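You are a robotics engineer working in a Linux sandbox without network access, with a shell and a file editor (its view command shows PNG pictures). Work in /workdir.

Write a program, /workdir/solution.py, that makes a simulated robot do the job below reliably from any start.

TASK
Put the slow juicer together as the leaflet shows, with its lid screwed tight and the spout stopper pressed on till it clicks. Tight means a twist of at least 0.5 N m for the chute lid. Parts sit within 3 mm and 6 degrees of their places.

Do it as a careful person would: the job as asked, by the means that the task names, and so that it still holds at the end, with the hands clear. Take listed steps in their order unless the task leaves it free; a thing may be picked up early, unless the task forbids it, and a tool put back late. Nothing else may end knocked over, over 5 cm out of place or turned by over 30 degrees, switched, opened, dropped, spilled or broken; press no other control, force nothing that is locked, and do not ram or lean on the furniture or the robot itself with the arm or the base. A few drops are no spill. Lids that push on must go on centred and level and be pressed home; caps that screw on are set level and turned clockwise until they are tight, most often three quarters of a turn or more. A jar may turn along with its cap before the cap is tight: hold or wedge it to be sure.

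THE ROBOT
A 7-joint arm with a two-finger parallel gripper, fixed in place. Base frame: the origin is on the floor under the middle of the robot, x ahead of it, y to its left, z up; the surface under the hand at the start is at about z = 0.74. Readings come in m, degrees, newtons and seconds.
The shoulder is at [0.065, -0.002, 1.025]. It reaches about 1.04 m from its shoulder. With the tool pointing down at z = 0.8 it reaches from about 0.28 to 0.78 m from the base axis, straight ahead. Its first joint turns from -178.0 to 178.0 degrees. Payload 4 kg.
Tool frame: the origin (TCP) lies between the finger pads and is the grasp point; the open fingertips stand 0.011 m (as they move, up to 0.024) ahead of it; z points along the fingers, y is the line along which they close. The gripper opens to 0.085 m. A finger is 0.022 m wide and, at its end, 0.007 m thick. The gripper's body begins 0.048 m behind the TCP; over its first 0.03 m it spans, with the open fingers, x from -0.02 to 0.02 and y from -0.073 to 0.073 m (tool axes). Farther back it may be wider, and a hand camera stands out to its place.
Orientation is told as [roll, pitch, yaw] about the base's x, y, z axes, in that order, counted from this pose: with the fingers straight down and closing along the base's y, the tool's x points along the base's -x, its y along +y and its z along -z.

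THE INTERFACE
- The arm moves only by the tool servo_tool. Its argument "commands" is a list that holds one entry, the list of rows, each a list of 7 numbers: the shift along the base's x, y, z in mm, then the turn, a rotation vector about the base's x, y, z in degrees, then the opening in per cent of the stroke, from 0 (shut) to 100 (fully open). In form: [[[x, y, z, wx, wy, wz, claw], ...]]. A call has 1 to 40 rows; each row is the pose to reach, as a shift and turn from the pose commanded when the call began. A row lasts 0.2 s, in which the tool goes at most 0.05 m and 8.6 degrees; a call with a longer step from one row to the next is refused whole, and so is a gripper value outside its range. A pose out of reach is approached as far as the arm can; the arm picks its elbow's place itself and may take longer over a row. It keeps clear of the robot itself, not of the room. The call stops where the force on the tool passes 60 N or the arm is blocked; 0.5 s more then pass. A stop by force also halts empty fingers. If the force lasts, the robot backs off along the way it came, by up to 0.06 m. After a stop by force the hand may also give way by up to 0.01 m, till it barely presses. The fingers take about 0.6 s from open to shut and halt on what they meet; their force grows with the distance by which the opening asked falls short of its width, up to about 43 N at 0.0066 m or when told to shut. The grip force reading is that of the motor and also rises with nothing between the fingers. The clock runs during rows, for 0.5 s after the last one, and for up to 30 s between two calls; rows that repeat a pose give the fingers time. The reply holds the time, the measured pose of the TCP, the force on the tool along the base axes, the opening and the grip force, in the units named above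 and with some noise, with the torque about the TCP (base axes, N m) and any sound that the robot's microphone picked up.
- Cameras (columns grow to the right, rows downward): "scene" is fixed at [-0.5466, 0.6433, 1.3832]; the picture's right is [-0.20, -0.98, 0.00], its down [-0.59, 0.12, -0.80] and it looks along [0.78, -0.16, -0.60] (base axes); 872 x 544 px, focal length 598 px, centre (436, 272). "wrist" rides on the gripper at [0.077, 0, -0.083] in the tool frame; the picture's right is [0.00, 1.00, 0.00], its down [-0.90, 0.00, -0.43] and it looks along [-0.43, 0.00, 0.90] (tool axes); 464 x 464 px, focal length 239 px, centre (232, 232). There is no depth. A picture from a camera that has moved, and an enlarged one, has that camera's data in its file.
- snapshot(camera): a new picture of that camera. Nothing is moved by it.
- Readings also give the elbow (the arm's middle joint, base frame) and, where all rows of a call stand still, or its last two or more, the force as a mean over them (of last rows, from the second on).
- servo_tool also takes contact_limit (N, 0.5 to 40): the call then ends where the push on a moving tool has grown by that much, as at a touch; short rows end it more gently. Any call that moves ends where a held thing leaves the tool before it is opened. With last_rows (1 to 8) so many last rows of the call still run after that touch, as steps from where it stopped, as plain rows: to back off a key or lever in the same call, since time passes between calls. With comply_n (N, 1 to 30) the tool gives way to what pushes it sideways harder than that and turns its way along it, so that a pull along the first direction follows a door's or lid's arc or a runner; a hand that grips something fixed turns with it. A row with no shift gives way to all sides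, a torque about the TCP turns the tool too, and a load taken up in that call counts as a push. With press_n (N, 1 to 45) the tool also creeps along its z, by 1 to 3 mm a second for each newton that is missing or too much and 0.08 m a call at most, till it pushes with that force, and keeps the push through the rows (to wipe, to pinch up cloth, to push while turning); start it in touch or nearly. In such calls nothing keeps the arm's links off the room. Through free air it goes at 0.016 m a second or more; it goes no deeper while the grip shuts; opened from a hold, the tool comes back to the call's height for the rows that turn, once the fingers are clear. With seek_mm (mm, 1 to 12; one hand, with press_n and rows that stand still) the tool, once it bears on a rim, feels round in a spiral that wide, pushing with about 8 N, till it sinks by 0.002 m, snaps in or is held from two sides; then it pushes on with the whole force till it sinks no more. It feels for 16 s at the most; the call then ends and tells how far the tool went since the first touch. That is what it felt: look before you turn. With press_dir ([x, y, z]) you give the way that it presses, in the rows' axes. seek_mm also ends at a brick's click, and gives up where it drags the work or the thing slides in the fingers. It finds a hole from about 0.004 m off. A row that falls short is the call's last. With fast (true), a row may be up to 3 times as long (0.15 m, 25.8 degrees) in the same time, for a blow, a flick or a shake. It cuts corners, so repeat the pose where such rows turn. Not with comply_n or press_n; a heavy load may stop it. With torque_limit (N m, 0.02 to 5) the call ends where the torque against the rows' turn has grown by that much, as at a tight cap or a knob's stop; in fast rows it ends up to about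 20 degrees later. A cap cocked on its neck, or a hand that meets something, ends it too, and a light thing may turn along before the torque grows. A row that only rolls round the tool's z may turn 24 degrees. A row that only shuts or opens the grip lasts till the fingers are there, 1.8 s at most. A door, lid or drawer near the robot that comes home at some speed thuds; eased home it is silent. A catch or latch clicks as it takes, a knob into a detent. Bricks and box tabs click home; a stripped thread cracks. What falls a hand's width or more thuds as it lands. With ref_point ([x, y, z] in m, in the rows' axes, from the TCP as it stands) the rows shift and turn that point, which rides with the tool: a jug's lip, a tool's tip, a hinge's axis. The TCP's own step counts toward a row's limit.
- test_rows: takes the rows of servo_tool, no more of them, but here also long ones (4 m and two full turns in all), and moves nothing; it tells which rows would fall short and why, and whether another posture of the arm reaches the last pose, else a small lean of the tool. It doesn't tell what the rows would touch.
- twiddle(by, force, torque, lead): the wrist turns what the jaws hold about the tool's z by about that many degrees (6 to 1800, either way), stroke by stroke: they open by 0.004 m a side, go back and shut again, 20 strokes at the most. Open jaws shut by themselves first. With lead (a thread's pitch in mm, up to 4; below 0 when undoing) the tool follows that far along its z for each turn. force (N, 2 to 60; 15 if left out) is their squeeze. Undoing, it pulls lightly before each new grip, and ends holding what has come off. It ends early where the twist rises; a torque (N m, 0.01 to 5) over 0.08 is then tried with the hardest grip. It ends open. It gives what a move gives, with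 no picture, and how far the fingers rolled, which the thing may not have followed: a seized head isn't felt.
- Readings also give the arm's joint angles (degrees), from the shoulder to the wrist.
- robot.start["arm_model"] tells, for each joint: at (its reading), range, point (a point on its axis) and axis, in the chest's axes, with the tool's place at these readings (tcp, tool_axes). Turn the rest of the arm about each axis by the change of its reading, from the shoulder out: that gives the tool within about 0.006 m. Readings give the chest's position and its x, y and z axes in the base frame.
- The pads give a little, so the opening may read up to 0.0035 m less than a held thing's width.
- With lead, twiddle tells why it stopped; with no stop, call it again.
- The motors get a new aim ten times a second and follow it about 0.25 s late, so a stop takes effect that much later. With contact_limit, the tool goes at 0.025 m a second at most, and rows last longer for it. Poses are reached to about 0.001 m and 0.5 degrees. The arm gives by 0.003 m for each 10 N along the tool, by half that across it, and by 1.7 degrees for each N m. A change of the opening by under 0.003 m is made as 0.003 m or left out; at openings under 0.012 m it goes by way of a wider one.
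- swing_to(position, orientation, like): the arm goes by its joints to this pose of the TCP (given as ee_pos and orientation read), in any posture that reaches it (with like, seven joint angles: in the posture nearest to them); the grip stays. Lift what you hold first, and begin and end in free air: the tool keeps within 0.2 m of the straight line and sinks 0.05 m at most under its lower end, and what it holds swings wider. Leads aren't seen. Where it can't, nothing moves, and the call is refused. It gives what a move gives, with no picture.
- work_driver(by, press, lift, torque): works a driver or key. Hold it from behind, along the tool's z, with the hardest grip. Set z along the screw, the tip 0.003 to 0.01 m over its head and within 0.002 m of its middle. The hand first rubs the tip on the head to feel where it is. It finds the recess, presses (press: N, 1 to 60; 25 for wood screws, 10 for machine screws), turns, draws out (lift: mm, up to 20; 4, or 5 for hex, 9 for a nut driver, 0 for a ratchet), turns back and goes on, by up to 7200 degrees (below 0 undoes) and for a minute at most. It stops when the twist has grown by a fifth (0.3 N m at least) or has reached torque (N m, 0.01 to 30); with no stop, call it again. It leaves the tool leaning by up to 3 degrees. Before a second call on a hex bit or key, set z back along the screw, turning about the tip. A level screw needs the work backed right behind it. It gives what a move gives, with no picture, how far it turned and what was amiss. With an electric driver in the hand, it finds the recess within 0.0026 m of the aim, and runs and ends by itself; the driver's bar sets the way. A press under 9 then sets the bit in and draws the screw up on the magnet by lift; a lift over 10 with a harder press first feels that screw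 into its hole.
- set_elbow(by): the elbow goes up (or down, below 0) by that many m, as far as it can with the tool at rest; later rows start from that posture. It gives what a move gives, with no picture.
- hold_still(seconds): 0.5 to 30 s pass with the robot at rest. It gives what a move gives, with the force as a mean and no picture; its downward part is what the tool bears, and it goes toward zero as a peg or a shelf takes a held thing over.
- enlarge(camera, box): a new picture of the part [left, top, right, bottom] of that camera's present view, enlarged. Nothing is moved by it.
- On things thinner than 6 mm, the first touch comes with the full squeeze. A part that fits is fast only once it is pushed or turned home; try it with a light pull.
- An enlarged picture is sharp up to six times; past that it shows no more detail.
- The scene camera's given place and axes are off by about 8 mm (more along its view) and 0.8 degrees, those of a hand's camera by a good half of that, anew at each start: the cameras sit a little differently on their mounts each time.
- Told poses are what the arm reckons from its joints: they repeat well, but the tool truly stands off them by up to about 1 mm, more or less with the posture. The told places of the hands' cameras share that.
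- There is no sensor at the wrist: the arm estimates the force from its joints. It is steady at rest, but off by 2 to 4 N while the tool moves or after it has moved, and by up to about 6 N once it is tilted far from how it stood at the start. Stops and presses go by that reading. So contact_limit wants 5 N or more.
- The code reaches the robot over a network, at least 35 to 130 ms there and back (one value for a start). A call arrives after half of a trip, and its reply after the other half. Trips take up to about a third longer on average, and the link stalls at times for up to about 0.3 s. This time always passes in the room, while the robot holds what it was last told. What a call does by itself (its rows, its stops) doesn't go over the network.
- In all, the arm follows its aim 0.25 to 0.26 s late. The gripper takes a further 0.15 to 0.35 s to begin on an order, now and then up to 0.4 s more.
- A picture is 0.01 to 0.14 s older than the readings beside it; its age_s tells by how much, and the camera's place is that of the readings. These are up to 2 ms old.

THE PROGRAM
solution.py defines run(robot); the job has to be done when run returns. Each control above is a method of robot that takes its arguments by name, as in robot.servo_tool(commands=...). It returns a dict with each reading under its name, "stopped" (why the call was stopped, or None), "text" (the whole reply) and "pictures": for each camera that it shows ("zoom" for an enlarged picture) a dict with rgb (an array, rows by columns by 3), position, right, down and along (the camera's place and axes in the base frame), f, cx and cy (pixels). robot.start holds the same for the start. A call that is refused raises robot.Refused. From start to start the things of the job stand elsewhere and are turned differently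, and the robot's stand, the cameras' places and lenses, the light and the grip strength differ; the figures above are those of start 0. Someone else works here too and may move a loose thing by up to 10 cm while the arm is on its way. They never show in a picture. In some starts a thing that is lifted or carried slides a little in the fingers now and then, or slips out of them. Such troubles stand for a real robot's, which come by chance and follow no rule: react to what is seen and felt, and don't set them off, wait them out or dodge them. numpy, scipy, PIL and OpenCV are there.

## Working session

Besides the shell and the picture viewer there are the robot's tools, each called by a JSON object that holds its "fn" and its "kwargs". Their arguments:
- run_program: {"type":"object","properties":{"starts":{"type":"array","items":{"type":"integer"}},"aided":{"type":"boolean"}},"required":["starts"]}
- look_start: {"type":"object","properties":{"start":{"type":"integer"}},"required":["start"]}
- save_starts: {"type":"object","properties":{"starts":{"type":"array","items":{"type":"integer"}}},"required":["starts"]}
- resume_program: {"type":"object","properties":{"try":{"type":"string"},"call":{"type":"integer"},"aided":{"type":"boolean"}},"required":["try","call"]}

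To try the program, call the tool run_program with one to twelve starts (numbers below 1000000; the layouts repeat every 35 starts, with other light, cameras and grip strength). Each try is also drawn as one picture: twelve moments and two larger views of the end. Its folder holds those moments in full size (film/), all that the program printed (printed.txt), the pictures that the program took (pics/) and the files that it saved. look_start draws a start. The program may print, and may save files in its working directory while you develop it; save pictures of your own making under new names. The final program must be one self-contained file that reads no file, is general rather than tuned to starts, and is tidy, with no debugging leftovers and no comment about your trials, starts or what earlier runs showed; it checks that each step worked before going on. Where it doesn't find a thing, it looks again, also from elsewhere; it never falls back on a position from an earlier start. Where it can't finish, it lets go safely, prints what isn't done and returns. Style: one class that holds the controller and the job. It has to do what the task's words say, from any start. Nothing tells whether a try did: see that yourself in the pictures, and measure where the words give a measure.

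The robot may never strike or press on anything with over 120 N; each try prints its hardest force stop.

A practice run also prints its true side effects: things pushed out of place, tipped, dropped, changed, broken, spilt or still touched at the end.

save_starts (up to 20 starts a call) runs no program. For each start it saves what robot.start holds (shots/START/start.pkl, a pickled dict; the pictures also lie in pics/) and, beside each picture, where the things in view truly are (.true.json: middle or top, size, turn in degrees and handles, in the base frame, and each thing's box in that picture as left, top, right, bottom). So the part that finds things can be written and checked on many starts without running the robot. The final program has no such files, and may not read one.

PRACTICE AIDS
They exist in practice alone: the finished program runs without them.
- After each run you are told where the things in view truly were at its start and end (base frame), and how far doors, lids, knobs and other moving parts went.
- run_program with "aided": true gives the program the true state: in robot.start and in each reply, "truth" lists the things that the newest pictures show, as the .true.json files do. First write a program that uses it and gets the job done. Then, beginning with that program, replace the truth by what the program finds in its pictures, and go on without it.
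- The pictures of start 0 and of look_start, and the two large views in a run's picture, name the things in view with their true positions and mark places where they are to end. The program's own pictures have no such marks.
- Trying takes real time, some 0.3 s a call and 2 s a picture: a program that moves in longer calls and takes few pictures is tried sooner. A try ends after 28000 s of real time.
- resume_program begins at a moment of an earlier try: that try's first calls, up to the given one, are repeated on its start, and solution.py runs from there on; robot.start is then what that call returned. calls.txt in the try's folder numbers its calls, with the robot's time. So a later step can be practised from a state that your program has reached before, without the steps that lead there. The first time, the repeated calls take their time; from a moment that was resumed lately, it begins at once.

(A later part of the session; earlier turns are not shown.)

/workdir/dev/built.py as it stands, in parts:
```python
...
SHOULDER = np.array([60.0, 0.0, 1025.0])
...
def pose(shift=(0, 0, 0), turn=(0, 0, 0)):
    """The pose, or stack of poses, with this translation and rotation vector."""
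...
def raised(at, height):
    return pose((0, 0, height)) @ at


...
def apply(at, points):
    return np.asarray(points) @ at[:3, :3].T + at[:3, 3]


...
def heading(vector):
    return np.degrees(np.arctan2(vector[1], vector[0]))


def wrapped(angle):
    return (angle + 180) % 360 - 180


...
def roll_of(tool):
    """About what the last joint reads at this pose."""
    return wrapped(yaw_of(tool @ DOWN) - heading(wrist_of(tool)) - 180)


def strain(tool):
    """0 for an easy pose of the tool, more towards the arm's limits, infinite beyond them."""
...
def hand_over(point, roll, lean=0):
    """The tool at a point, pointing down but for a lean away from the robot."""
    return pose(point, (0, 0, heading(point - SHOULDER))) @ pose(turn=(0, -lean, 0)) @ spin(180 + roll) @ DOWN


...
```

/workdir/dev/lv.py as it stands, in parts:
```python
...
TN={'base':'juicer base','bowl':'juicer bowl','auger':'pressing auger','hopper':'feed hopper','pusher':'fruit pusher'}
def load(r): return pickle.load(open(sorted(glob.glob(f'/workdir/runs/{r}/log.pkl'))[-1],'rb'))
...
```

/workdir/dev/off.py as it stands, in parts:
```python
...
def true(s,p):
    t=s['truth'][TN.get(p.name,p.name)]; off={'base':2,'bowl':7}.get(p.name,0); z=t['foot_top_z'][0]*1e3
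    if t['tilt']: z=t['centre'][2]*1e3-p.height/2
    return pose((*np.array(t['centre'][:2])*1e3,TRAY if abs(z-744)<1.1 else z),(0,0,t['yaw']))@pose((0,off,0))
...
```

```bash
cd /workdir && sed -n 1,400p src/e_job.py
```

```text
# ---------------------------------------------------------------- the job

# How far a fit may stray from its guess, along and about x, y and z.
STANDING, ANY_WAY, IN_HAND = (6, 6, 2, 0.3, 0.3, 5), (6, 6, 6, 5, 5, 5), (4, 1, 4, 3, 4, 3)
TOUCH = 8                       # N
TIGHT, FIRMLY_TIGHT = 0.6, 0.8  # N m
ATTEMPTS = 12


class Assembler:
    """Drives the robot through the job.

    InterruptedError tells of a setback after which a step is tried again, RuntimeError of giving up.
    """

    def __init__(self, robot):
        self.robot = robot
        self.opening = STROKE
        self.heard = ""
        self.at = {}            # by name, the pose in which a part was last seen
        self.done = []          # the names of the parts that are fitted
        self.parking = []       # places on the trays, each with the radius that it has room for
        self.failed = []        # tool poses at which a grip came to nothing
        self.base_doubts = 0    # how often in this step the base seemed to have moved
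        self.load = None        # the part in the hand: its grip, its pose in the tool frame, its origin
        self.read(robot.start)
        self.lens = view_of(robot.start["pictures"]["wrist"])
        self.mount = self.told_mount = inv(self.tool) @ self.lens.camera

    # ---- moving

    def read(self, reply):
        turn = Rotation.from_euler("xyz", reply["orientation"], degrees=True).as_rotvec(degrees=True)
        self.tool = pose(1000 * np.array(reply["ee_pos"]), turn) @ DOWN
        self.width = 1000 * reply["grip_width"]
        self.force, self.twist = np.array(reply["force"]), reply["ft_torque"][2]
        self.heard += str(reply.get("heard") or "")

    def servo(self, rows, **limits):
        """Runs rows of shifts and turns; False if one of the limits ended them."""
        claw = 100 * min(1.0, self.opening / STROKE)
        reply = self.robot.servo_tool(commands=[[[*map(float, row), claw] for row in rows]], **limits)
        self.read(reply)
        stop = reply["stopped"] or ""
        if self.load and ("left the tool" in stop or self.width < self.load.least_width):
            raise InterruptedError(f"the {self.load.thing.name} slipped")
        if stop and not limits:
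            raise InterruptedError(stop)
        return not stop

    def follow(self, way, **limits):
        return all(self.servo([(*(tool - self.tool)[:3, 3], *turn_of(tool @ inv(self.tool)))
                               for tool in way[first:first + 40]], **limits)
                   for first in range(0, len(way), 40))

    def move(self, goal, **limits):
        return self.follow(way_between(self.tool, goal), **limits)

    def fingers(self, opening):
        self.opening = opening
        self.servo(np.zeros((2, 6)))

    def others(self, thing=None):
        """Each part that has been seen, with its pose, but for this one and the one in the hand."""
        return [(other, self.at[other.name]) for other in [BASE] + STEPS
                if other.name in self.at and other is not thing]

    def cloud(self, thing=None):
        return np.vstack([np.zeros((1, 3))] + [apply(at, other.skin) for other, at in self.others(thing)])

    def travel(self, goal):
        """Goes up, across and down to a pose, with the hand and its load clear of all parts."""
        cloud, balls = self.cloud()[::5], np.vstack([hand_balls(self.width), hand_balls(self.opening)])
        if self.load:
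            skin = apply(self.load.held, self.load.thing.skin[::7])
            balls = np.vstack([balls, np.c_[skin, np.full(len(skin), 5)]])
        height = max(self.tool[2, 3], goal[2, 3])
        for tool in way_between(self.tool, goal):
            centres = apply(tool, balls[:, :3])
            near = norm(centres[:, None, :2] - cloud[:, :2], axis=2) < balls[:, 3:] + 25
            levels = np.where(near, cloud[:, 2] + 25, 0).max(1, initial=OVER_PARTS)
            height = max(height, tool[2, 3] + max(levels + balls[:, 3] - centres[:, 2]))
        way = [self.tool]
        for corner in (raised(self.tool, height - self.tool[2, 3]), raised(goal, height - goal[2, 3]), goal):
            way += way_between(way[-1], corner)
        self.follow(way[1:])
        if norm((self.tool - goal)[:3, 3]) > 8 or norm(turn_of(self.tool @ inv(goal))) > 4:
            raise InterruptedError("the arm fell short")

    def back_off(self):
        """Frees the hand after a setback; a part that it still holds goes back where it came from."""
        if self.load:
            self.read(self.robot.hold_still(seconds=2))
            load = self.load
            try:
                if self.width > load.least_width:
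                    self.travel(raised(load.origin @ inv(load.held), 30))
                    self.move(load.origin @ inv(load.held), contact_limit=TOUCH)
            except InterruptedError as setback:
                print(f"While putting the {load.thing.name} back: {setback}.")
            self.release()
        elif self.tool[2, 3] < SHOULDER[2] + 50:
            self.move(drawn_back(self.tool, 45), contact_limit=3 * TOUCH)

    # ---- looking

    def picture(self, point=None, radius=None):
        """A view from the hand camera: all of it, or enlarged to that radius about a point."""
        if point is None:
            picture = self.robot.snapshot(camera="wrist")["pictures"]["wrist"]
        else:
            self.lens.camera, size = self.tool @ self.mount, len(self.lens.free)
            half = int(np.clip(self.lens.f * radius / apply(inv(self.lens.camera), point)[2], size / 12 + 1, size / 2))
            u, v = (int(np.clip(value, half, size - half)) for value in project(self.lens, point))
            box = [u - half, v - half, u + half, v + half]
            picture = self.robot.enlarge(camera="wrist", box=box)["pictures"]["zoom"]
        view = view_of(picture, tool=camera_of(picture) @ inv(self.told_mount), opening=self.width)
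        return mounted(view, self.mount)

    def close_up(self, thing, at, margin=15):
        return self.picture(apply(at, thing.middle), thing.size + margin)

    def face(self, point, distance, roll, least_lean=0):
        """Brings the camera to about that distance from a point."""
        obstacles, choices = cKDTree(self.cloud()), []
        for lean, farther in grid(range(-30, 60, 5), range(-60, 160, 20)):
            tool = hand_over(point, roll, lean)
            tool = pose(point - apply(tool @ self.mount, (distance + farther) * np.array([0, -0.15, 1]))) @ tool
            low = max(0, OVER_PARTS + 20 - tool[2, 3])
            choices.append((abs(lean - least_lean) / 10 + abs(farther) / 30 + low / 5 + strain(tool)
                            + crowding(raised(tool, -20), STROKE, obstacles), tool))
        if not self.load:
            self.opening = STROKE
        self.travel(min(choices, key=lambda choice: choice[0])[1])

    def find_base(self):
        """Finds the base and, by it, where the hand camera really sits."""
        hint = red_patch(view_of(self.robot.start["pictures"]["scene"]))
        places = [SHOULDER * (1, 1, 0) + (0, 0, TABLE) + 520 * ring(np.radians(a)) for a in (35, 75, -5, 115, -45)]
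        for place in ([] if hint is None else [hint]) + places:
            self.face(place, 380, 0)
            view = self.picture()
            patch = red_patch(view)
            if patch is None:
                continue
            rough = sweep(BASE, [view], [pose((*patch[:2], TABLE))], grid(span(70, 7), span(70, 7), [0]), 7, 1)[0][1]
            top, close, wide = apply(rough, (0, 0, 100)), [], []
            for roll, distance in ((110, 330), (40, 230), (-40, 330), (-110, 230)):
                self.face(top, distance, roll)
                wide.append(self.picture())
                close.append(self.picture(top, 120))
            at, mount = calibrated(close, rough, self.mount)
            views = [mounted(view, mount) for view in close + wide]
            fit = match(BASE, views, sweep(BASE, wide, [at], np.zeros((1, 3)), 4, 1, apart=1),
                        (20, 20, 0.3, 0.05, 0.05, 5), mount_freedom=(10, 10, 10, 1, 1, 1))
            if fit.quality > BASE.good_fit:
                self.at[BASE.name], self.mount = fit.at, mount @ fit.nudge
                for thing in STEPS[:len(self.done)]:
                    self.at[thing.name] = self.seat_of(thing)
                return
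        raise RuntimeError("the base is nowhere to be seen")

    def lookouts(self):
        """Places on the table on either side of the base."""
        out = (self.at[BASE.name][:3, 3] - SHOULDER)[:2]
        return [SHOULDER * (1, 1, 0) + (0, 0, TRAY) + (norm(out) + farther) * ring(np.radians(heading(out) + aside))
                for aside, farther in ((-38, 20), (35, 110), (-22, 60), (50, 90), (-55, 20), (18, 130))]

    def unoccupied(self, thing, places):
        """Which of the places no other part stands on."""
        return cKDTree(self.cloud(thing)[:, :2]).query(places[:, :2])[0] > 0.6 * thing.radius

    def spot(self, things, view, places, least_score=0.08):
        """Finds those of the things that stand on one of the places; each find is checked enlarged."""
        places = places[in_reach(places) & (sample(view.free, project(view, places)) > 0)]
        guesses, found = [], []
        for thing in things:
            free = places[self.unoccupied(thing, places)]
            for score, at in sweep(thing, [view], [np.eye(4)], free, 5, 6, apart=15) if len(free) else ():
                if score > least_score:
                    guesses.append((score, thing, refine(thing, [view], at, STANDING, reach=4)))
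        for _, thing, fit in sorted(guesses, key=lambda guess: -guess[0] * guess[2].quality ** 2):
            if thing.name not in found and fit.quality > 0.22 and self.unoccupied(thing, fit.at[None, :3, 3])[0]:
                close = [self.close_up(thing, fit.at)]
                nearby = best_guesses(thing, close, [fit.at], grid(span(6, 2), span(6, 2), [0]), 2, 2)
                fit = match(thing, close, nearby, STANDING, others=self.others(thing))
                if fit.quality > thing.good_fit:
                    self.at[thing.name] = fit.at
                    found.append(thing.name)
        return found

    def survey(self):
        """Finds the parts on the trays, and notes where a part could be set down."""
        for place in self.lookouts():
            missing = [thing for thing in STEPS if thing.name not in self.at]
            if missing:
                self.face(place, 420, 0, least_lean=15)
                self.spot(missing, self.picture(), place + grid(span(330, 5), span(330, 5), [0]))
        homes = np.array([at[:3, 3] for _, at in self.others(BASE)])
        for thing, at in self.others(BASE):
            centre = homes[norm(homes - at[:3, 3], axis=1) < 240].mean(0)
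            self.parking += [(centre, 70), ((centre + at[:3, 3]) / 2, thing.radius + 30), (at[:3, 3], thing.radius)]

    def inspect(self, thing, guess, again=True):
        """Measures a part, whichever way it lies near the guess, from two sides; False if it is not there."""
        middle, views = apply(guess, thing.middle), []
        self.at[thing.name] = guess
        for roll in sorted((-65, 65), key=lambda roll: abs(roll - roll_of(self.tool))):
            self.face(middle, 170 + thing.size, roll)
            views.append(self.close_up(thing, guess, 25))
        guesses = best_guesses(thing, views, [guess @ pose(turn=turn) for turn in grid(span(8, 4), span(8, 4), [0])],
                               grid(span(6, 2), span(6, 2), np.arange(-10, 42, 2)), 2, 3)
        fit = match(thing, views, guesses + [(0, guess)], ANY_WAY, reach=2, others=self.others(thing))
        if fit.quality < thing.good_fit + 0.12:
            guesses = sweep(thing, views, [pose(middle) @ turned @ pose(-thing.middle) for turned in tumbles(15)],
                            grid(span(30, 5), span(30, 5), span(20, 5)), 5, 10)
            fit = match(thing, views, guesses + [(0, fit.at)], ANY_WAY, reach=4, others=self.others(thing))
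        if again and fit.quality > 0.3 and norm(apply(fit.at, thing.middle) - middle) > 20:
            return self.inspect(thing, fit.at, again=False)
        if fit.quality < thing.good_fit:
            del self.at[thing.name]
            return False
        self.at[thing.name] = fit.at
        return True

    def search(self, thing, last_seen):
        """Looks for a lost part, upright or fallen, from where it was last seen outward."""
        cloud = cKDTree(self.cloud(thing))
        poses = [resting(thing, turned, (0, 0, 0)) for turned in tumbles(20)]
        step = float(np.clip(thing.size / 4, 5, 8))
        for place in sorted(self.lookouts() + [np.append(last_seen[:2], TRAY)], key=lambda p: norm(p - last_seen)):
            views = []
            for roll in (-60, 60):
                self.face(place, 430, roll)
                views.append(self.picture())
            low = place + grid(span(300, step), span(300, step), [-2])
            high = apply(self.at[BASE.name], grid(span(150, step), span(64, step), np.arange(10, 290, 12)))
            places = np.vstack([low[in_reach(low)], high[cloud.query(high)[0] < thing.radius / 2 + 6]])
            places = places[cloud.query(places + (0, 0, min(thing.middle[2], thing.radius)))[0] > 5]
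            guesses = [refine(thing, views, at, ANY_WAY, self.others(thing), step)
                       for _, at in sweep(thing, views, poses, places, step, 8, apart=20)]
            for guess in sorted(guesses, key=lambda fit: -fit.quality)[:3]:
                if guess.quality > 0.15 and self.inspect(thing, guess.at):
                    return
        raise RuntimeError(f"the {thing.name} is nowhere to be seen")

    def locate(self, thing, guess):
        if guess is None or not self.inspect(thing, guess):
            self.search(thing, (self.at[BASE.name] if guess is None else guess)[:3, 3])

    def watch_neighbours(self, thing):
        """Makes sure that the loose parts round this one still stand where they were seen."""
        view = self.picture()
        for other, at in self.others(thing):
            if other is BASE or other.name in self.done or norm((at - self.tool)[:2, 3]) > 260:
                continue
            fit = refine(other, [view], at, STANDING, self.others(other), reach=2)
            if fit.quality > 0.4 and fit.share > 0.5:
                continue
            around = grid(span(110, 5), span(110, 5), [0])
            around = np.append(at[:2, 3], TRAY) + around[norm(around, axis=1) > 12]
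            if self.spot([other], view, around, 0.15) and norm((self.at[other.name] - at)[:2, 3]) > 6:
                raise InterruptedError(f"the {other.name} has moved")

    def watch_base(self):
        """Makes sure, over the load, that the base still stands where it was seen."""
        at, carried = self.at[BASE.name], [(self.load.thing, self.tool @ self.load.held)]
        fit = refine(BASE, [self.picture()], at, STANDING, self.others(BASE) + carried)
        if fit.share > 0.25 and (fit.quality < 0.2 or norm((fit.at - at)[:2, 3]) > 3):
            self.base_doubts += 1
            raise InterruptedError("the base has moved")

    def measure_load(self):
        """Sees how the load sits in the fingers; gives how far it is from where it was thought to be."""
        thing, held = self.load.thing, self.load.held
        view = self.close_up(thing, self.tool @ held, 30)
        view.tool = np.eye(4)
        views, pads = [mounted(view, self.mount)], (0, 0, tip_ahead(self.width) - 8)
        for scale in (1, 3):
            turns = scale * grid(span(3, 3), span(12, 3), span(4, 4) if self.load.grip.radius else [0])
            guesses = best_guesses(thing, views, [swung(held, pads, turn) for turn in turns],
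                                   scale * grid(span(10.5, 1.5), span(1.5, 1.5), span(10.5, 1.5)), 1.5 * scale, 4)
            fit = match(thing, views, guesses + [(0, held)], scale * np.array(IN_HAND), reach=1 + scale, prior=held)
            if fit.quality > thing.good_fit - 0.04:
                self.load.held = fit.at
                return norm(apply(fit.at - held, thing.skin), axis=1).mean()
        raise InterruptedError(f"the {thing.name} is not to be made out in the fingers")

    # ---- planning

    def seat_of(self, thing):
        host = self.at[thing.seat.host.name]
        x, y, _ = apply(host, (thing.seat.x, 0, TABLE + thing.seat.entry - host[2, 3]))
        return pose((x, y, TABLE + thing.seat.z), (0, 0, yaw_of(self.at[BASE.name])))

    def seated(self, thing, proud=2.6, tilt=5.0):
        """Whether a part was last seen in its place, standing out by no more than proud."""
        off = inv(self.seat_of(thing)) @ self.at[thing.name]
        x, y, z = apply(off, thing.middle) - thing.middle
        return (np.hypot(x, y) < 2.6 and -5 < z < proud and tilt_of(off) < tilt
                and not (thing.keyed and abs(yaw_of(off)) > 5))

    def stopovers(self, thing, hold, places):
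        """Poses, each with its cost, in which to set a part down as near to upright as the hold allows."""
        lean, axis = tilt_of(hold @ DOWN), unit(np.cross(hold[:3, 2], (0, 0, -1)))
        tilts = {max(0, lean - tool_lean) for tool_lean in (60, 50, 40, 30)}
        return [(25 + tilt / 5 + 10 * (tilt > 20) + rank, pose(place, (0, 0, yaw)) @ down)
                for tilt in tilts if tilt <= max(0, tilt_of(self.at[thing.name]) - 40)
                for down in [resting(thing, pose(turn=tilt * axis), (0, 0, 0))]
                for rank, place in enumerate(places) for yaw in range(0, 360, 20)]

    def plan(self, thing, to_seat=True):
        """The easiest way to grip a part and take it to its seat or, failing that, to a stopover."""
        at, cloud = self.at[thing.name], self.cloud(thing)
        if thing is SEAL and tilt_of(at) > 90:
            at = at @ swung(np.eye(4), thing.middle, (180, 0, 0))
        self.at[thing.name], obstacles, level = at, cKDTree(cloud), heading(at[2, :3])
        room = [(min(norm(cloud[:, :2] - place[:2], axis=1).min() - thing.size, radius - thing.radius + 1), place)
                for place, radius in self.parking if tilt_of(at) > 10 or norm(place - at[:3, 3]) > 50]
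        places = [place for gap, place in sorted(room, key=lambda entry: -entry[0]) if gap > 0][:3]
        seats = [(0, self.seat_of(thing) @ spin(yaw)) for yaw in range(0, 360, 10)] if to_seat else []
        if to_seat and thing.keyed:
            on_base = norm((at - seats[0][1])[:2, 3]) < 20
            seats = seats[:1] + [(12 + 20 * on_base, seats[0][1] @ spin(yaw)) for yaw in (45, -45, 135, -135, 180)]

        def effort(tool, opening, rise):
            cost = max(strain(tool), strain(raised(tool, rise)), strain(drawn_back(tool, 40)))
            return cost if np.isinf(cost) else cost + crowding(tool, opening, obstacles)

        best = SimpleNamespace(cost=100, hold=None)
        for lean, index, flip in sorted(grid(span(170, 5), range(len(thing.grips)), (0, 180)), key=lambda c: abs(c[0])):
            grip, extra = thing.grips[int(index)], min(abs(lean), 40 + abs(lean) / 10) / 4
            if not grip.leans[0] <= abs(lean) <= grip.leans[1] or (flip and not grip.radius) or extra > best.cost:
                continue
            holds = [hold_on(thing, grip, at, level + yaw, flip, lean) for yaw in range(0, 360, 10)]
            picks = sorted(((extra + effort(at @ hold, grip.opening, max(25, OVER_PARTS - at[2, 3]))
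                             + sum(8 for tool in self.failed if norm((tool - at @ hold) * (50, 50, 50, 1)) < 25), hold)
                            for hold in holds if hold is not None), key=lambda pick: pick[0])
            for cost, hold in picks if thing.keyed else picks[:1]:
                goals = (seats if index == 0 else []) + (self.stopovers(thing, hold, places) if cost + 25 < best.cost else [])
                for detour, goal in goals:
                    on_seat = any(goal is seat for _, seat in seats)
                    drop, rise = (thing.seat.drop, thing.seat.entry - thing.seat.z + 25) if on_seat else (0, 100)
                    if cost + detour < best.cost:
                        total = cost + detour + effort(raised(goal, drop) @ hold, grip.release, rise - drop)
                        if total < best.cost:
                            best = SimpleNamespace(cost=total, thing=thing, grip=grip, hold=hold, goal=goal, on_seat=on_seat)
        return None if best.hold is None else best

    # ---- handling

    def pick(self, thing, grip, hold):
        """Goes down round a part in stages, looking again at each, and takes it."""
        self.opening, views, clear = grip.opening, [], grip.bite + 24
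        self.failed.append(self.at[thing.name] @ hold)
        over = drawn_back(self.at[thing.name] @ hold, clear)
        self.travel(raised(over, max(15, OVER_PARTS + 30 - over[2, 3])))
        for back in (clear, 0, None):
            at, others = self.at[thing.name], self.others(thing)
            freedom = STANDING if tilt_of(at) < 2 else ANY_WAY
            views.append(self.close_up(thing, at))
            guesses = best_guesses(thing, views[-1:], [at], grid(span(8, 2), span(8, 2), [0]), 2, 2)
            fit = match(thing, views[-1:], guesses + [(0, at)], STANDING, others=others)
            if fit.quality < thing.good_fit - 0.08 or (back is None and norm((fit.at - at)[:3, 3]) > 4):
                raise InterruptedError(f"the {thing.name} has moved")
            at = self.at[thing.name] = refine(thing, views, fit.at, freedom, others, reach=2).at
            self.watch_neighbours(thing)
            if back is not None:
                goal = drawn_back(at @ hold, back)
                self.move(goal, contact_limit=TOUCH)
                if norm((self.tool - goal)[:3, 3]) > 5:
                    raise InterruptedError(f"the way to the {thing.name} is blocked")
        self.fingers(0)
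        if not max(grip.width - 6, grip.width / 3) < self.width < grip.width + 8:
            self.fingers(grip.opening)
            raise InterruptedError(f"the fingers missed the {thing.name}")
        self.failed.pop()
        self.load = SimpleNamespace(thing=thing, grip=grip, held=inv(self.tool) @ at, origin=self.at.pop(thing.name),
                                    least_width=max(self.width / 3, self.width - 10))
        self.move(raised(self.tool, 15))

    def lower(self, goal, clearance, push=TOUCH):
        """Lines the load up over a pose and lowers it till it touches; gives the height of its foot."""
        for _ in range(4):
            self.move(raised(goal, clearance) @ inv(self.load.held))
            if self.measure_load() < 1:
                break
        self.move(raised(goal, clearance - 3) @ inv(self.load.held))
        self.move(raised(goal, -3) @ inv(self.load.held), contact_limit=push)
        return (self.tool @ self.load.held)[2, 3] - TABLE

    def release(self):
        load, self.load = self.load, None
        self.at[load.thing.name] = self.tool @ load.held
        self.fingers(load.grip.release)
        self.move(drawn_back(self.tool, load.grip.bite + 25))

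    def put(self, thing, goal, on_seat):
        """Carries the load to a pose and lets it go there."""
        seat = thing.seat
```

```bash
cd /workdir && sed -n 398,600p src/e_job.py; cat dev/build.sh dev/log.py dev/x2.py dev/sum.sh dev/ed.py
```

```text
    def put(self, thing, goal, on_seat):
        """Carries the load to a pose and lets it go there."""
        seat = thing.seat
        drop, entry = (seat.drop, seat.entry - seat.z) if on_seat else (0, 12)
        self.travel(raised(goal, entry + 25) @ inv(self.load.held))
        self.measure_load()
        if on_seat and not self.base_doubts:
            self.watch_base()
        for aside in ((0, 0), (1.5, 0), (-1.5, 0), (0, 1.5), (0, -1.5)):
            foot = self.lower(pose((*aside, drop)) @ goal, entry - drop + 8, 30 if thing is SEAL and on_seat else TOUCH)
            if not on_seat or foot < seat.caught:
                self.release()
                self.at[thing.name] = self.at[thing.name] if thing is SEAL else goal
                return
        raise InterruptedError(f"the {thing.name} does not go in")

    def transfer(self, thing):
        """Takes a part to its seat or to a stopover; a loose part that is in the way is moved first."""
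        loose = sorted((entry for entry in self.others(thing) if entry[0].name not in self.done + [BASE.name]),
                       key=lambda entry: norm((entry[1] - self.at[thing.name])[:2, 3]) - entry[0].radius)
        plan = self.plan(thing) or (loose and self.plan(loose[0][0], to_seat=False))
        if not plan:
            raise RuntimeError(f"the {thing.name} lies where the hand cannot take it")
        self.heard = ""
        self.pick(plan.thing, plan.grip, plan.hold)
        self.put(plan.thing, plan.goal, plan.on_seat)

    def fingertips_over(self, point, yaws, opening=0):
        """Brings the ends of the fingers to just over a point, as upright as the arm's reach allows."""
        obstacles, choices, outward = cKDTree(self.cloud()), [], heading(point - SHOULDER)
        for yaw, lean in grid(yaws, range(0, 40, 2)):
            tool = hand_over(point + min(7, lean) * ring(np.radians(outward)), yaw - outward, lean)
            tool = raised(drawn_back(tool, tip_ahead(opening)), 3 + lean / 6)
            choices.append((lean / 2 + strain(raised(tool, 25)) + crowding(raised(tool, 12), opening, obstacles), tool))
        tool, self.opening = min(choices, key=lambda choice: choice[0])[1], opening
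        self.travel(raised(tool, 25))
        self.move(tool, contact_limit=TOUCH)

    def click_stopper(self):
        """Presses the stopper down and towards the bowl, which a straight push would tip, till it clicks."""
        bowl = spin(yaw_of(self.at[BOWL.name]))[:3, :3]
        if "snap" not in self.heard:
            top = apply(self.at[STOPPER.name], (0, 0, STOPPER.height))
            self.fingertips_over(top - 3 * bowl[:, 0], yaw_of(bowl) + np.array([0, 180]))
            idle, moved = self.force, np.zeros(3)
            for _ in range(30):
                along, across, up = (self.force - idle) @ bowl
                if "snap" in self.heard or up > 48 or self.tool[2, 3] - tip_ahead(0) < top[2] - 12:
                    break
                inward = 0.6 * (up + 3) * (up > 2) + along
                step = bowl @ (np.clip(0.7 * inward, -3, 4), np.clip(0.6 * across, -2, 2), -2.2)
                moved += step
                self.servo([(*step, 0, 0, 0)])
            self.servo([(*(-moved * share), 0, 0, 0) for share in (0.25, 0.5, 0.75, 1)])
            self.move(raised(self.tool, 30))
        return "snap" in self.heard

    def press_seal(self):
        """Pushes the seal down the shaft with a finger on either side of it."""
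        top = np.append(self.at[BASE.name][:2, 3], max(self.at[SEAL.name][2, 3] + SEAL.height, TABLE + BASE.height))
        self.fingertips_over(top, range(0, 360, 20), opening=16)
        self.servo(np.zeros((14, 6)), press_n=34)
        foot = self.tool[2, 3] - tip_ahead(self.width) - SEAL.height
        self.move(raised(self.tool, 90))
        if foot > TABLE + SEAL.seat.z + 2.5:
            return False
        self.at[SEAL.name] = self.seat_of(SEAL)
        return True

    def screw_lid(self):
        """Turns the lid clockwise by its chute until the twist is well past tight."""
        for _ in range(4):
            self.opening = LID.grips[0].opening
            tool = hand_over(apply(self.at[LID.name], (0, 0, 68)), 115)
            self.travel(raised(tool, 40))
            if not self.move(tool, contact_limit=TOUCH):
                raise InterruptedError("the way to the lid's chute is blocked")
            self.fingers(0)
            slack = self.twist
            loose = self.servo([(0, 0, 0, 0, 0, -6 * i) for i in range(1, 34)], press_n=8, torque_limit=0.5)
            twists = [self.twist - slack]
            while not loose and len(twists) < 10 and twists[-1] < FIRMLY_TIGHT:
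                self.servo([(0, 0, -0.1, 0, 0, -4)])
                twists.append(self.twist - slack)
            self.fingers(LID.grips[0].release)
            self.move(raised(self.tool, 50))
            if not loose:
                return max(twists) > TIGHT
        return False

    # ---- the steps

    def fit(self, thing):
        """Brings a part to its seat, makes it fast there and sees that it sits right."""
        fasten = {STOPPER.name: self.click_stopper, SEAL.name: self.press_seal, LID.name: self.screw_lid}.get(thing.name)
        fast, self.base_doubts = not fasten, 0
        for attempt in range(ATTEMPTS):
            try:
                if self.base_doubts == 1:
                    self.find_base()
                    self.base_doubts += 1
                if attempt == 0 and thing.seat.host is BOWL and self.done[-1] != BOWL.name:
                    self.locate(BOWL, self.at[BOWL.name])
                if attempt > 0 or thing.name not in self.at:
                    self.locate(thing, self.at.get(thing.name))
                if fast and self.seated(thing):
                    return
                if fasten and self.seated(thing, proud=thing.seat.caught - thing.seat.z, tilt=12):
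                    fast = fasten()
                else:
                    fast = not fasten
                    self.transfer(thing)
            except InterruptedError as setback:
                print(f"Trying again: {setback}.")
                self.back_off()
        raise RuntimeError(f"the {thing.name} could not be fitted")

    def run(self):
        try:
            self.find_base()
            self.survey()
            for thing in STEPS:
                self.fit(thing)
                self.done.append(thing.name)
            print("The juicer is put together.")
        except (RuntimeError, InterruptedError, self.robot.Refused) as reason:
            print(f"Stopped: {reason}. Not fitted:", ", ".join(t.name for t in STEPS if t.name not in self.done))
            self.back_off()


def run(robot):
    Assembler(robot).run()
#!/bin/bash
# build.sh final|log
cd /workdir; cat src/[a-e]_*.py > dev/built.py
if [ "$1" = final ]; then cp dev/built.py solution.py; else cat dev/built.py dev/log.py > solution.py; [ -n "$2" ] && cat dev/$2.py >> solution.py; fi
python3 -m py_compile solution.py && wc -l solution.py


# ======== development logging
import pickle, time, traceback
np.set_printoptions(precision=1, suppress=True, linewidth=200)
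TN={'base':'juicer base','bowl':'juicer bowl','auger':'pressing auger','hopper':'feed hopper','pusher':'fruit pusher'}
LOG=SimpleNamespace(truth={},clock=0,shots=[],job=None,fits=[],last=None)
class Spy:
    def __init__(s,r): 
        s.r=r; s.start=r.start; s.Refused=r.Refused; s.note(r.start); LOG.calls=0
        if 'wrist' not in (r.start.get('pictures') or {}) or 'ee_pos' not in r.start: s.start={**s.hold_still(seconds=.5),'pictures':{**s.snapshot(camera='wrist')['pictures'],**s.snapshot(camera='scene')['pictures']}}
    def note(s,r):
        for t in r.get('truth') or []:
            o=LOG.truth.get(t['name']); j=LOG.job
            if o and j and norm(np.subtract(o['centre'],t['centre']))>.005 and TN.get(j.current,j.current)!=t['name']: print('   TRUE MOVE',t['name'],1e3*np.subtract(t['centre'],o['centre']),t['tilt'],t['yaw']-o['yaw'])
            LOG.truth[t['name']]=t
        LOG.clock=r.get('clock',LOG.clock)
        if 'joint angles' in r: LOG.last=r
        if r.get('heard'): print('   heard',r['heard'],LOG.clock)
        if r.get('stopped') and 'asked' not in r['stopped']: print('   STOP',r['stopped'],LOG.clock,1e3*np.array(r['ee_pos']),r['joint angles'])
        return r
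    def __getattr__(s,n): LOG.calls+=1; return lambda **k: s.note(getattr(s.r,n)(**k))
def err(p,at):
    t=LOG.truth.get(TN.get(p.name,p.name))
    c=apply(at,(0,{'bowl':-7,'base':-2}.get(p.name,0),p.height/2))
    if not t: return f'at {c} t{tilt_of(at):.0f}'
    return f"e{c-1e3*np.array(t['centre'])} t{tilt_of(at):.0f}/{t['tilt']}"+(f" y{wrapped(yaw_of(at)-t['yaw']):.0f}" if p.keyed else '')
_match=match
def match(thing,views,guesses,freedom,**k):
    f=_match(thing,views,guesses,freedom,**k); who=traceback.extract_stack(limit=2)[0].name
    if who=='calibrated': return f
    at=f.at if who!='measure_load' else LOG.job.tool@f.at
    LOG.fits.append(dict(name=thing.name,at=f.at,who=who,q=f.quality,views=[(v.n,v.tool,v.camera) for v in views],others=[(o.name,a) for o,a in k.get('others',())]))
    print(f'    #{len(LOG.fits)-1} c{LOG.calls} {who} {thing.name} q{f.quality:.2f} s{f.share:.1f}',err(thing,at)); return f
_refine=refine
def refine(thing,views,at,*a,**k):
    f=_refine(thing,views,at,*a,**k); who=traceback.extract_stack(limit=2)[0].name
    if who=='watch_base': print(f'    p{views[0].n} {who} q{f.quality:.2f} s{f.share:.1f}',(f.at-at)[:3,3])
    return f
class Dev(Assembler):
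    current=None
    def picture(s,*a):
        v=super().picture(*a); v.n=len(LOG.shots); LOG.shots.append(dict(png=cv2.imencode('.jpg',np.uint8(v.image+.5),[cv2.IMWRITE_JPEG_QUALITY,96])[1],f=v.f,centre=v.centre,tool=v.tool,camera=v.camera,opening=v.opening,truth=dict(LOG.truth),at=dict(s.at),who=[f.name for f in traceback.extract_stack(limit=3)[:2]])); return v
    def plan(s,thing,**k):
        t=time.process_time(); p=super().plan(thing,**k)
        if p: a,b=s.at[thing.name]@p.hold,p.goal@p.hold; print(f'  plan {thing.name} cost {p.cost:.1f} z{p.grip.z} lean {tilt_of(p.hold@DOWN):.0f} tool {tilt_of(a@DOWN):.0f}/{tilt_of(b@DOWN):.0f} roll {roll_of(a):.0f}/{roll_of(b):.0f} seat {p.on_seat} tilt {tilt_of(p.goal):.0f} {time.process_time()-t:.1f}s')
        else: print('  NO PLAN',thing.name)
        return p
    def lower(s,*a):
        f=super().lower(*a); print(f'  lowered {s.load.thing.name} {f-s.load.thing.seat.z:.1f} F{s.force}'); return f
    def seated(s,thing,**k):
        r=super().seated(thing,**k); off=inv(s.seat_of(thing))@s.at[thing.name]
        if norm(off[:3,3])<80: print('  seated',thing.name,r,apply(off,thing.middle)-thing.middle,f't{tilt_of(off):.1f}',k or '')
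        return r
    def fit(s,thing):
        s.current=thing.name; print(thing.name.upper(),LOG.clock); super().fit(thing)
    def search(s,thing,last):
        print('  SEARCH',thing.name,last,LOG.clock); super().search(thing,last)
    def servo(s,rows,**k):
        r=super().servo(rows,**k); who=traceback.extract_stack(limit=2)[0].name
        if who in('screw_lid','press_seal','click_stopper'): print(f'     {who} z{s.tool[2,3]-740:.1f} roll {roll_of(s.tool):.0f} F{s.force} T{s.twist:.2f}')
        return r
def report():
    T=LOG.truth
    if not T: return
    g=lambda p:T[TN.get(p.name,p.name)]
    def fr(p): t=g(p); return pose((*np.array(t['centre'][:2])*1e3,0),(0,0,t['yaw']))@pose((0,{'base':2,'bowl':7}.get(p.name,0),0))
    o=[];bad=[]
    for p in STEPS:
        t=g(p); d=norm((fr(p)[:3,3]-apply(fr(p.seat.host),(p.seat.x,0,0)))[:2]); z=t['foot_top_z'][0]*1e3-740-p.seat.z
        o.append(f"{p.name.split()[-1][:4]} {d:.1f}/{z:.0f}/{t['tilt']}")
        if np.hypot(d,z)>3.2 or t['tilt']>5: bad.append(p.name)
    print('TRUE',*o,'| BAD' if bad else '| OK',*bad)
def run(robot,job=None):
    LOG.job=j=Dev(Spy(robot))
    try: (job or Dev.run)(j)
    except Exception: print('CRASH',traceback.format_exc())
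    finally:
        if LOG.truth: j.robot.snapshot(camera='scene'); j.robot.snapshot(camera='wrist')
        report(); print('END',LOG.clock,len(LOG.shots),'%.0f'%time.process_time()); pickle.dump((LOG.shots,LOG.fits,j.mount),open('log.pkl','wb')); print('\n'*3+' '*3000)
def restore(j,r,n,done):
    S,F,j.mount=pickle.load(open(f'/workdir/runs/{r}/log.pkl','rb')); j.at=dict(S[F[n]['views'][-1][0]]['at']); j.at[F[n]['name']]=F[n]['at']; j.done=[p.name for p in STEPS[:done]]; j.opening=j.width
    j.told_mount=pickle.load(open('/workdir/dev/told.pkl','rb')) if 0 else j.told_mount
    j.robot.snapshot(camera='wrist')
_run=run
def job(j):
    restore(j,'023_start2',50,4); j.current='bowl'
    B=j.at[BOWL.name]; bowl=spin(yaw_of(B))[:3,:3]; top=apply(j.at[STOPPER.name],(0,0,18))
    j.fingertips_over(top-3*bowl[:,0],yaw_of(bowl)+np.array([0,180])); idle=j.force; moved=np.zeros(3); print('idle',idle@bowl,apply(inv(B),top))
    for i in range(25):
        along,across,up=(j.force-idle)@bowl
        if 'snap' in j.heard or up>45 or j.tool[2,3]-tip_ahead(0)<top[2]-6: break
        inward=.8*(up+3)*(up>2)+along
        step=bowl@(np.clip(.7*inward,-3,4),np.clip(.6*across,-2,2),-2.2); moved+=step; j.servo([(*step,0,0,0)])
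        print(apply(inv(B)@j.tool,(0,0,tip_ahead(0))),turn_of(j.tool@DOWN@spin(-yaw_of(j.tool@DOWN)))@bowl,(j.force-idle)@bowl,moved@bowl,[LOG.truth[k]['tilt'] for k in('juicer bowl','spout stopper','juicer base')],apply(inv(B),1e3*np.array(LOG.truth['spout stopper']['centre'])))
    j.servo([(*(-moved*s),0,0,0) for s in (.25,.5,.75,1)]); j.move(raised(j.tool,30))
def run(robot): _run(robot,job)
#!/bin/bash
for d in /workdir/runs/$1; do echo "== $(basename $d)"; grep -E "^(TRUE|END|Stopped|Trying|While|CRASH)|STOP|SEARCH|NO PLAN|TRUE MOVE|heard (thud|crack)|Error|seat False" $d/printed.txt | cut -c1-${2:-230} | uniq -c | sed 's/^ *1 //' | head -${3:-22}; done
def edit(f,*pairs):
    f='/workdir/'+(f if '/' in f else 'src/'+f+'.py'); s=open(f).read()
    for a,b in zip(pairs[::2],pairs[1::2]):
        assert s.count(a)==1,(s.count(a),a)
        s=s.replace(a,b)
    open(f,'w').write(s)
def swap(f,start,end,new):
    f='/workdir/'+(f if '/' in f else 'src/'+f+'.py'); s=open(f).read(); a=s.index(start); b=s.index(end,a+1)
    open(f,'w').write(s[:a]+new+s[b:])
```

```bash
cd /workdir && ls runs; cat dev/press.py; cat dev/x1.py; cat dev/lv.py
```

```text
002_start0
003_start15
004_start15
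005_start15
006_start15
007_start15
008_start15
009_start15
010_start15
011_start15
012_start15
013_start17
014_start0
014_start1
014_start11
014_start16
014_start2
014_start3
014_start6
014_start9
015_start0
016_start0
017_start2
018_start0
019_start2
020_start0
021_start0
022_start0
023_start0
023_start2
024_start2
025_start2
from aided import *
def go(robot,mode):
    s=Job.__new__(Job); s.robot=robot; s.truth={}; s.shots=[]; s.read(robot.start); s.opening=0; s.held=None
    s.read(robot.snapshot(camera='scene')); s.snap('a')
    B=s.true(BOWL)[0]
    def log(t):
        print(t,apply(inv(B),s.tool[:3,3]),turn_of(inv(B)@s.tool@inv(T)@B),'F',s.force@B[:3,:3],s.width,s.last.get('heard',''),'bowl',s.truth['juicer bowl']['tilt'],'st',s.truth['spout stopper']['foot_top_z'][0],s.truth['spout stopper']['tilt'])
    c=s.tool[:3,3].copy(); s.fingers(32); s.move(raised(s.tool,45))
    T=min((B@pose((0,0,52+24+3),(0,0,a)) @DOWN for a in ((90,-90) if mode=='C' else (0,180))),key=lambda T:abs(roll_of(T))); T[:2,3]=c[:2]+B[:2,0]*(8 if mode=='C' else -3)
    s.opening=19 if mode=='C' else 0; s.move(raised(T,25)); s.move(T,contact_limit=8); s.move(T); log('at'); F0=s.force
    def step(d): return s.read(robot.servo_tool(commands=[[[*(B[:3,:3]@d),0,0,0,100*s.opening/STROKE]]]))
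    tot=0
    for i in range(26):
        F=(s.force-F0)@B[:3,:3]
        want=max(11,.42*(F[2]+3)) if mode=='C' else .6*(F[2]+3)*(F[2]>2)
        d=np.array([np.clip(.7*(want+F[0]),-3,4),np.clip(.6*F[1],-2,2),0 if mode=='C' and -F[0]<8 else -2.2]); tot=tot+d
        r=step(d); log('.')
        if r.get('heard') or F[2]>42: break
    step(-tot); log('b'); s.move(raised(s.tool,40)); log('e')
_run=run
def job(j):
    restore(j,'023_start2',88,9); j.current='chute lid'
    tool=hand_over(apply(j.at[LID.name],(0,0,68)),115); j.opening=68
    j.travel(raised(tool,50)); print('air',j.twist)
    for a in (-4,-4,-4,-4,4,4,4,4): j.servo([(0,0,0,0,0,a)]); print('air',a,j.twist,end='; ')
    j.move(tool,contact_limit=8); j.fingers(0); print('\nshut',j.twist,LOG.last['grasp_force'])
    def show(t): print(t,'%.0f lid %.0f bowl %.0f base %.0f T %.2f z %.1f Fz %.0f w %.1f'%(roll_of(j.tool),*[LOG.truth[k]['yaw'] for k in ('chute lid','juicer bowl','juicer base')],j.twist,j.tool[2,3]-740,j.force[2],j.width))
    for k in range(3): j.servo([(0,0,0,0,0,-6*i) for i in range(1,7)],press_n=8); show('a')
    for k in range(24): j.servo([(0,0,-.1,0,0,-3)]); show('b')
    j.fingers(62); j.move(hand_over(j.tool[:3,3],60)); j.fingers(53); j.move(raised(j.tool,-25),contact_limit=8); j.fingers(0); show('c')
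    j.servo(np.zeros((5,6)),press_n=25); show('c')
    for k in range(12):
        j.servo([(0,0,0,0,0,-3)]); show('d')
        if j.twist>1.25: break
    j.fingers(62); show('e'); j.move(raised(j.tool,70)); show('e')
def run(robot): _run(robot,job)
# viewer of log.pkl: lv.py run item...   item: N (fit number) or pN[:name] (picture number)
import pickle,glob,sys,time
exec(compile(''.join(open(f).read() for f in sorted(glob.glob('/workdir/src/[a-e]_*.py'))),'built','exec'))
np.set_printoptions(precision=2,suppress=True,linewidth=200)
P={p.name:p for p in [BASE]+STEPS}
TN={'base':'juicer base','bowl':'juicer bowl','auger':'pressing auger','hopper':'feed hopper','pusher':'fruit pusher'}
def load(r): return pickle.load(open(sorted(glob.glob(f'/workdir/runs/{r}/log.pkl'))[-1],'rb'))
def V(s,tool=None,camera=None):
    v=SimpleNamespace(image=np.float32(cv2.imdecode(s['png'],1)),f=s['f'],centre=s['centre'],opening=s['opening'],maps={},tool=s['tool'] if tool is None else tool,camera=s['camera'] if camera is None else camera)
    v.free=hand_mask(v); return v
def draw(view,items,text='',sc=1,others=()):
    im=np.uint8(view.image[:,:,::-1]).copy()
    im=cv2.resize(im,None,fx=sc,fy=sc,interpolation=cv2.INTER_CUBIC if sc>1 else cv2.INTER_AREA)
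    for p,at in items:
        f=edge_offsets(p,view,at,[o for o in others if o[0] is not p],1.); q=f.trust/(1+(f.offsets/max(.67,2*f.blur))**2)**2
        for uv,k in zip(project(view,f.points),q): cv2.circle(im,tuple(np.int32(np.clip((uv+.5)*sc*16-8,-1e5,1e5))),14,(0,255,0) if k>.4 else (255,0,255),-1,cv2.LINE_AA,4)
    cv2.putText(im,text,(3,14),0,.45,(0,0,0),3); cv2.putText(im,text,(3,14),0,.45,(255,255,0),1); return im
def sheet(ims,cols=4,f='/workdir/tmp/a.png'):
    ims=list(ims); cols=min(cols,len(ims))
    while len(ims)%cols: ims.append(ims[0]*0)
    cv2.imwrite(f,np.vstack([np.hstack(ims[i:i+cols]) for i in range(0,len(ims),cols)]))
if __name__=='__main__':
    ims=[]
    for a in sys.argv[1:]:
        if '_' in a: S,F,m=load(a); continue
        if a[0]=='p' or a[-1]=='+':
            k=int(a[1:]) if a[0]=='p' else F[int(a.rstrip('+'))]['views'][-1][0]+a.count('+'); s=S[k]; it=[(P[n],x) for n,x in s['at'].items()]
            ims.append(draw(V(s),it,f"p{k} {s['who']}",others=it))
        else:
            f=F[int(a)]
            for n,t,c in f['views'][:4]: ims.append(draw(V(S[n],t,c),[(P[f['name']],f['at'])],f"#{a} p{n} {f['who']} {f['name']} {f['q']:.2f}",others=[(P[n],x) for n,x in f['others']]))
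    sheet(ims)
```

View /workdir/start0/pics/000_scene.png

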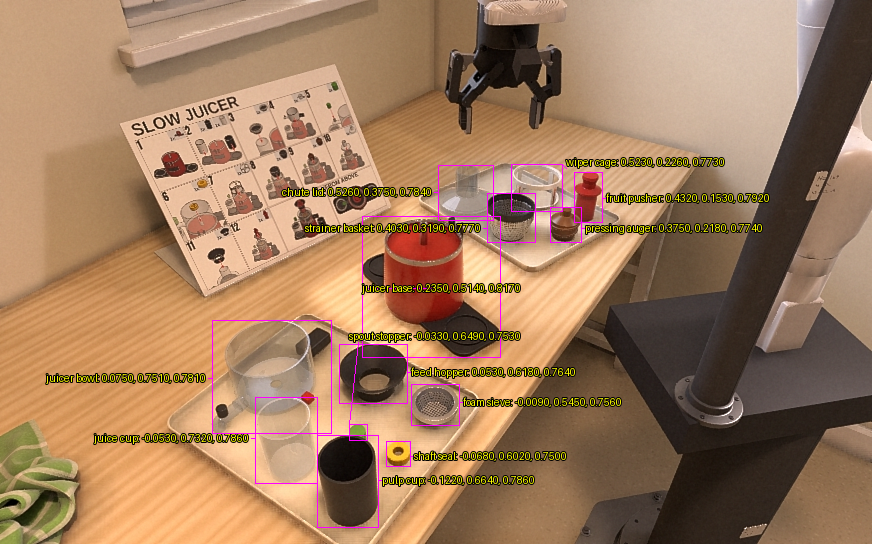

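```bash
cd /workdir && ls shots | tr '\n' ' '; ls shots/0 shots/0/pics; cat > tmp/u1.py <<'E'
import sys,json,glob; sys.path.insert(0,'dev')
from lv import *
for k in range(20):
    fs=glob.glob(f'shots/{k}/**/*scene*.true.json',recursive=True)
    if not fs: continue
    T=json.load(open(fs[0])); T=T if isinstance(T,list) else T.get('things',T)
    T={t['name']:t for t in T}
    b=T['juicer base']; B=pose((*np.array(b['centre'][:2])*1e3,740),(0,0,b['yaw']))
    top=apply(B,(-88,0,170)); o=heading(top-SHOULDER)
    res=[]
    for yaw in (90,-90):
        for lean in range(0,40,2):
            t=hand_over(top+(0,0,27),b['yaw']+yaw-o,lean)
            if strain(raised(t,25))<3: res.append((lean,round(roll_of(t)))); break
    print(k,'base r %.0f'%norm((B[:3,3]-SHOULDER)[:2]),'rel yaw %.0f'%wrapped(b['yaw']-heading(B[:3,3]-SHOULDER)),'stopper r %.0f'%norm((top-SHOULDER)[:2]),res,'max part r %.0f'%max(norm(np.array(t['centre'][:2])*1e3-SHOULDER[:2]) for n,t in T.items() if n in [TN.get(p,p) for p in P]))
E
python3 tmp/u1.py; grep -E "^(\.|at|b|e) " runs/020_start0/printed.txt | cut -c1-200
```

```text
0 1 10 11 12 13 14 15 16 17 18 19 2 3 4 5 6 7 8 9 shots/0:
pics
start.pkl

shots/0/pics:
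000_scene.json
000_scene.png
000_scene.true.json
000_wrist.json
000_wrist.png
000_wrist.true.json
0 base r 543 rel yaw -44 stopper r 484 [(0, 39)] max part r 751
1 base r 615 rel yaw -20 stopper r 533 [(0, 67), (0, -113)] max part r 747
2 base r 600 rel yaw -103 stopper r 627 [(0, -21)] max part r 759
3 base r 587 rel yaw 147 stopper r 662 [(0, -119), (0, 61)] max part r 758
4 base r 557 rel yaw -34 stopper r 486 [(0, 51), (0, -129)] max part r 791
5 base r 512 rel yaw -166 stopper r 598 [(0, -78), (0, 102)] max part r 722
6 base r 389 rel yaw 178 stopper r 477 [(0, -92), (0, 88)] max part r 594
7 base r 598 rel yaw 167 stopper r 684 [(2, -101), (2, 79)] max part r 781
8 base r 513 rel yaw -16 stopper r 429 [(0, 71), (0, -109)] max part r 781
9 base r 615 rel yaw -177 stopper r 703 [(6, -88), (6, 92)] max part r 838
10 base r 515 rel yaw 175 stopper r 603 [(0, -95), (0, 85)] max part r 708
11 base r 577 rel yaw 115 stopper r 620 [(0, 32)] max part r 815
12 base r 596 rel yaw -112 stopper r 634 [(0, -29)] max part r 802
13 base r 594 rel yaw -72 stopper r 574 [(0, 9)] max part r 809
14 base r 522 rel yaw -4 stopper r 435 [(0, 85), (0, -95)] max part r 725
15 base r 387 rel yaw 162 stopper r 472 [(0, -105), (0, 75)] max part r 610
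16 base r 491 rel yaw 109 stopper r 526 [(0, 28)] max part r 665
17 base r 626 rel yaw -50 stopper r 574 [(0, 33)] max part r 836
18 base r 582 rel yaw -173 stopper r 669 [(0, -84), (0, 96)] max part r 800
19 base r 408 rel yaw 154 stopper r 489 [(0, -111), (0, 69)] max part r 649
at [-79.4  -0.7  79.5] [0.3 0.1 0. ] F [-0.3 -0.1  2.2] 18.9  bowl 0 st 0.89 0
. [-76.3  -0.3  78.7] [0.3 0.1 0.1] F [-4.   0.3  2. ] 18.5  bowl 0 st 0.89 0
. [-74.3   0.3  80.4] [ 0.   0.  -0.1] F [-8.7 -1.2  4.2] 18.1  bowl 1 st 0.892 1
. [-74.2   0.4  79.7] [0.1 0.  0.1] F [-10.9  -0.9   6.2] 18.1  bowl 0 st 0.891 0
. [-73.3   0.5  78.2] [ 0.2 -0.1 -0. ] F [-9.6 -1.4  9.8] 18.5  bowl 0 st 0.89 0
. [-73.1   0.5  78.2] [ 0.2 -0.1  0.1] F [-11.5  -1.9  12.9] 18.9  bowl 0 st 0.89 0
. [-73.1   0.4  78.1] [ 0.3 -0.1  0.2] F [-10.9   0.7  15.5] 18.9  bowl 0 st 0.89 0
. [-73.1   0.4  78. ] [ 0.3 -0.1  0.2] F [-12.3  -1.3  19.5] 19.099999999999998  bowl 0 st 0.89 0
. [-73.1   0.4  77.9] [ 0.4 -0.1  0.2] F [-11.7  -0.5  22.4] 19.099999999999998  bowl 0 st 0.89 0
. [-73.1   0.4  77.9] [ 0.4 -0.1  0.2] F [-12.1  -1.3  25.7] 19.099999999999998  bowl 0 st 0.89 0
. [-73.1   0.3  77.7] [ 0.6 -0.2  0.3] F [-11.5  -1.1  30.8] 19.099999999999998  bowl 0 st 0.89 0
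. [-73.2   0.2  77.5] [ 0.7 -0.2  0.3] F [-13.1  -0.9  33.6] 19.099999999999998  bowl 0 st 0.89 1
. [-72.8   0.2  77.1] [ 0.8 -0.2  0.3] F [-14.7  -1.3  36.4] 19.5  bowl 0 st 0.888 4
. [-72.9  -0.2  76.4] [ 0.8 -0.1  0.4] F [-16.   -0.9  39.1] 19.5 snap bowl 0 st 0.888 4
b [-78.6   0.1  78.8] [ 0.   0.  -0.1] F [0.1 0.  0.5] 18.9  bowl 0 st 0.889 0
e [-79.3  -0.  119.5] [ 0.1 -0.  -0.1] F [-0.5  1.7  1.2] 18.9  bowl 0 st 0.889 0
```

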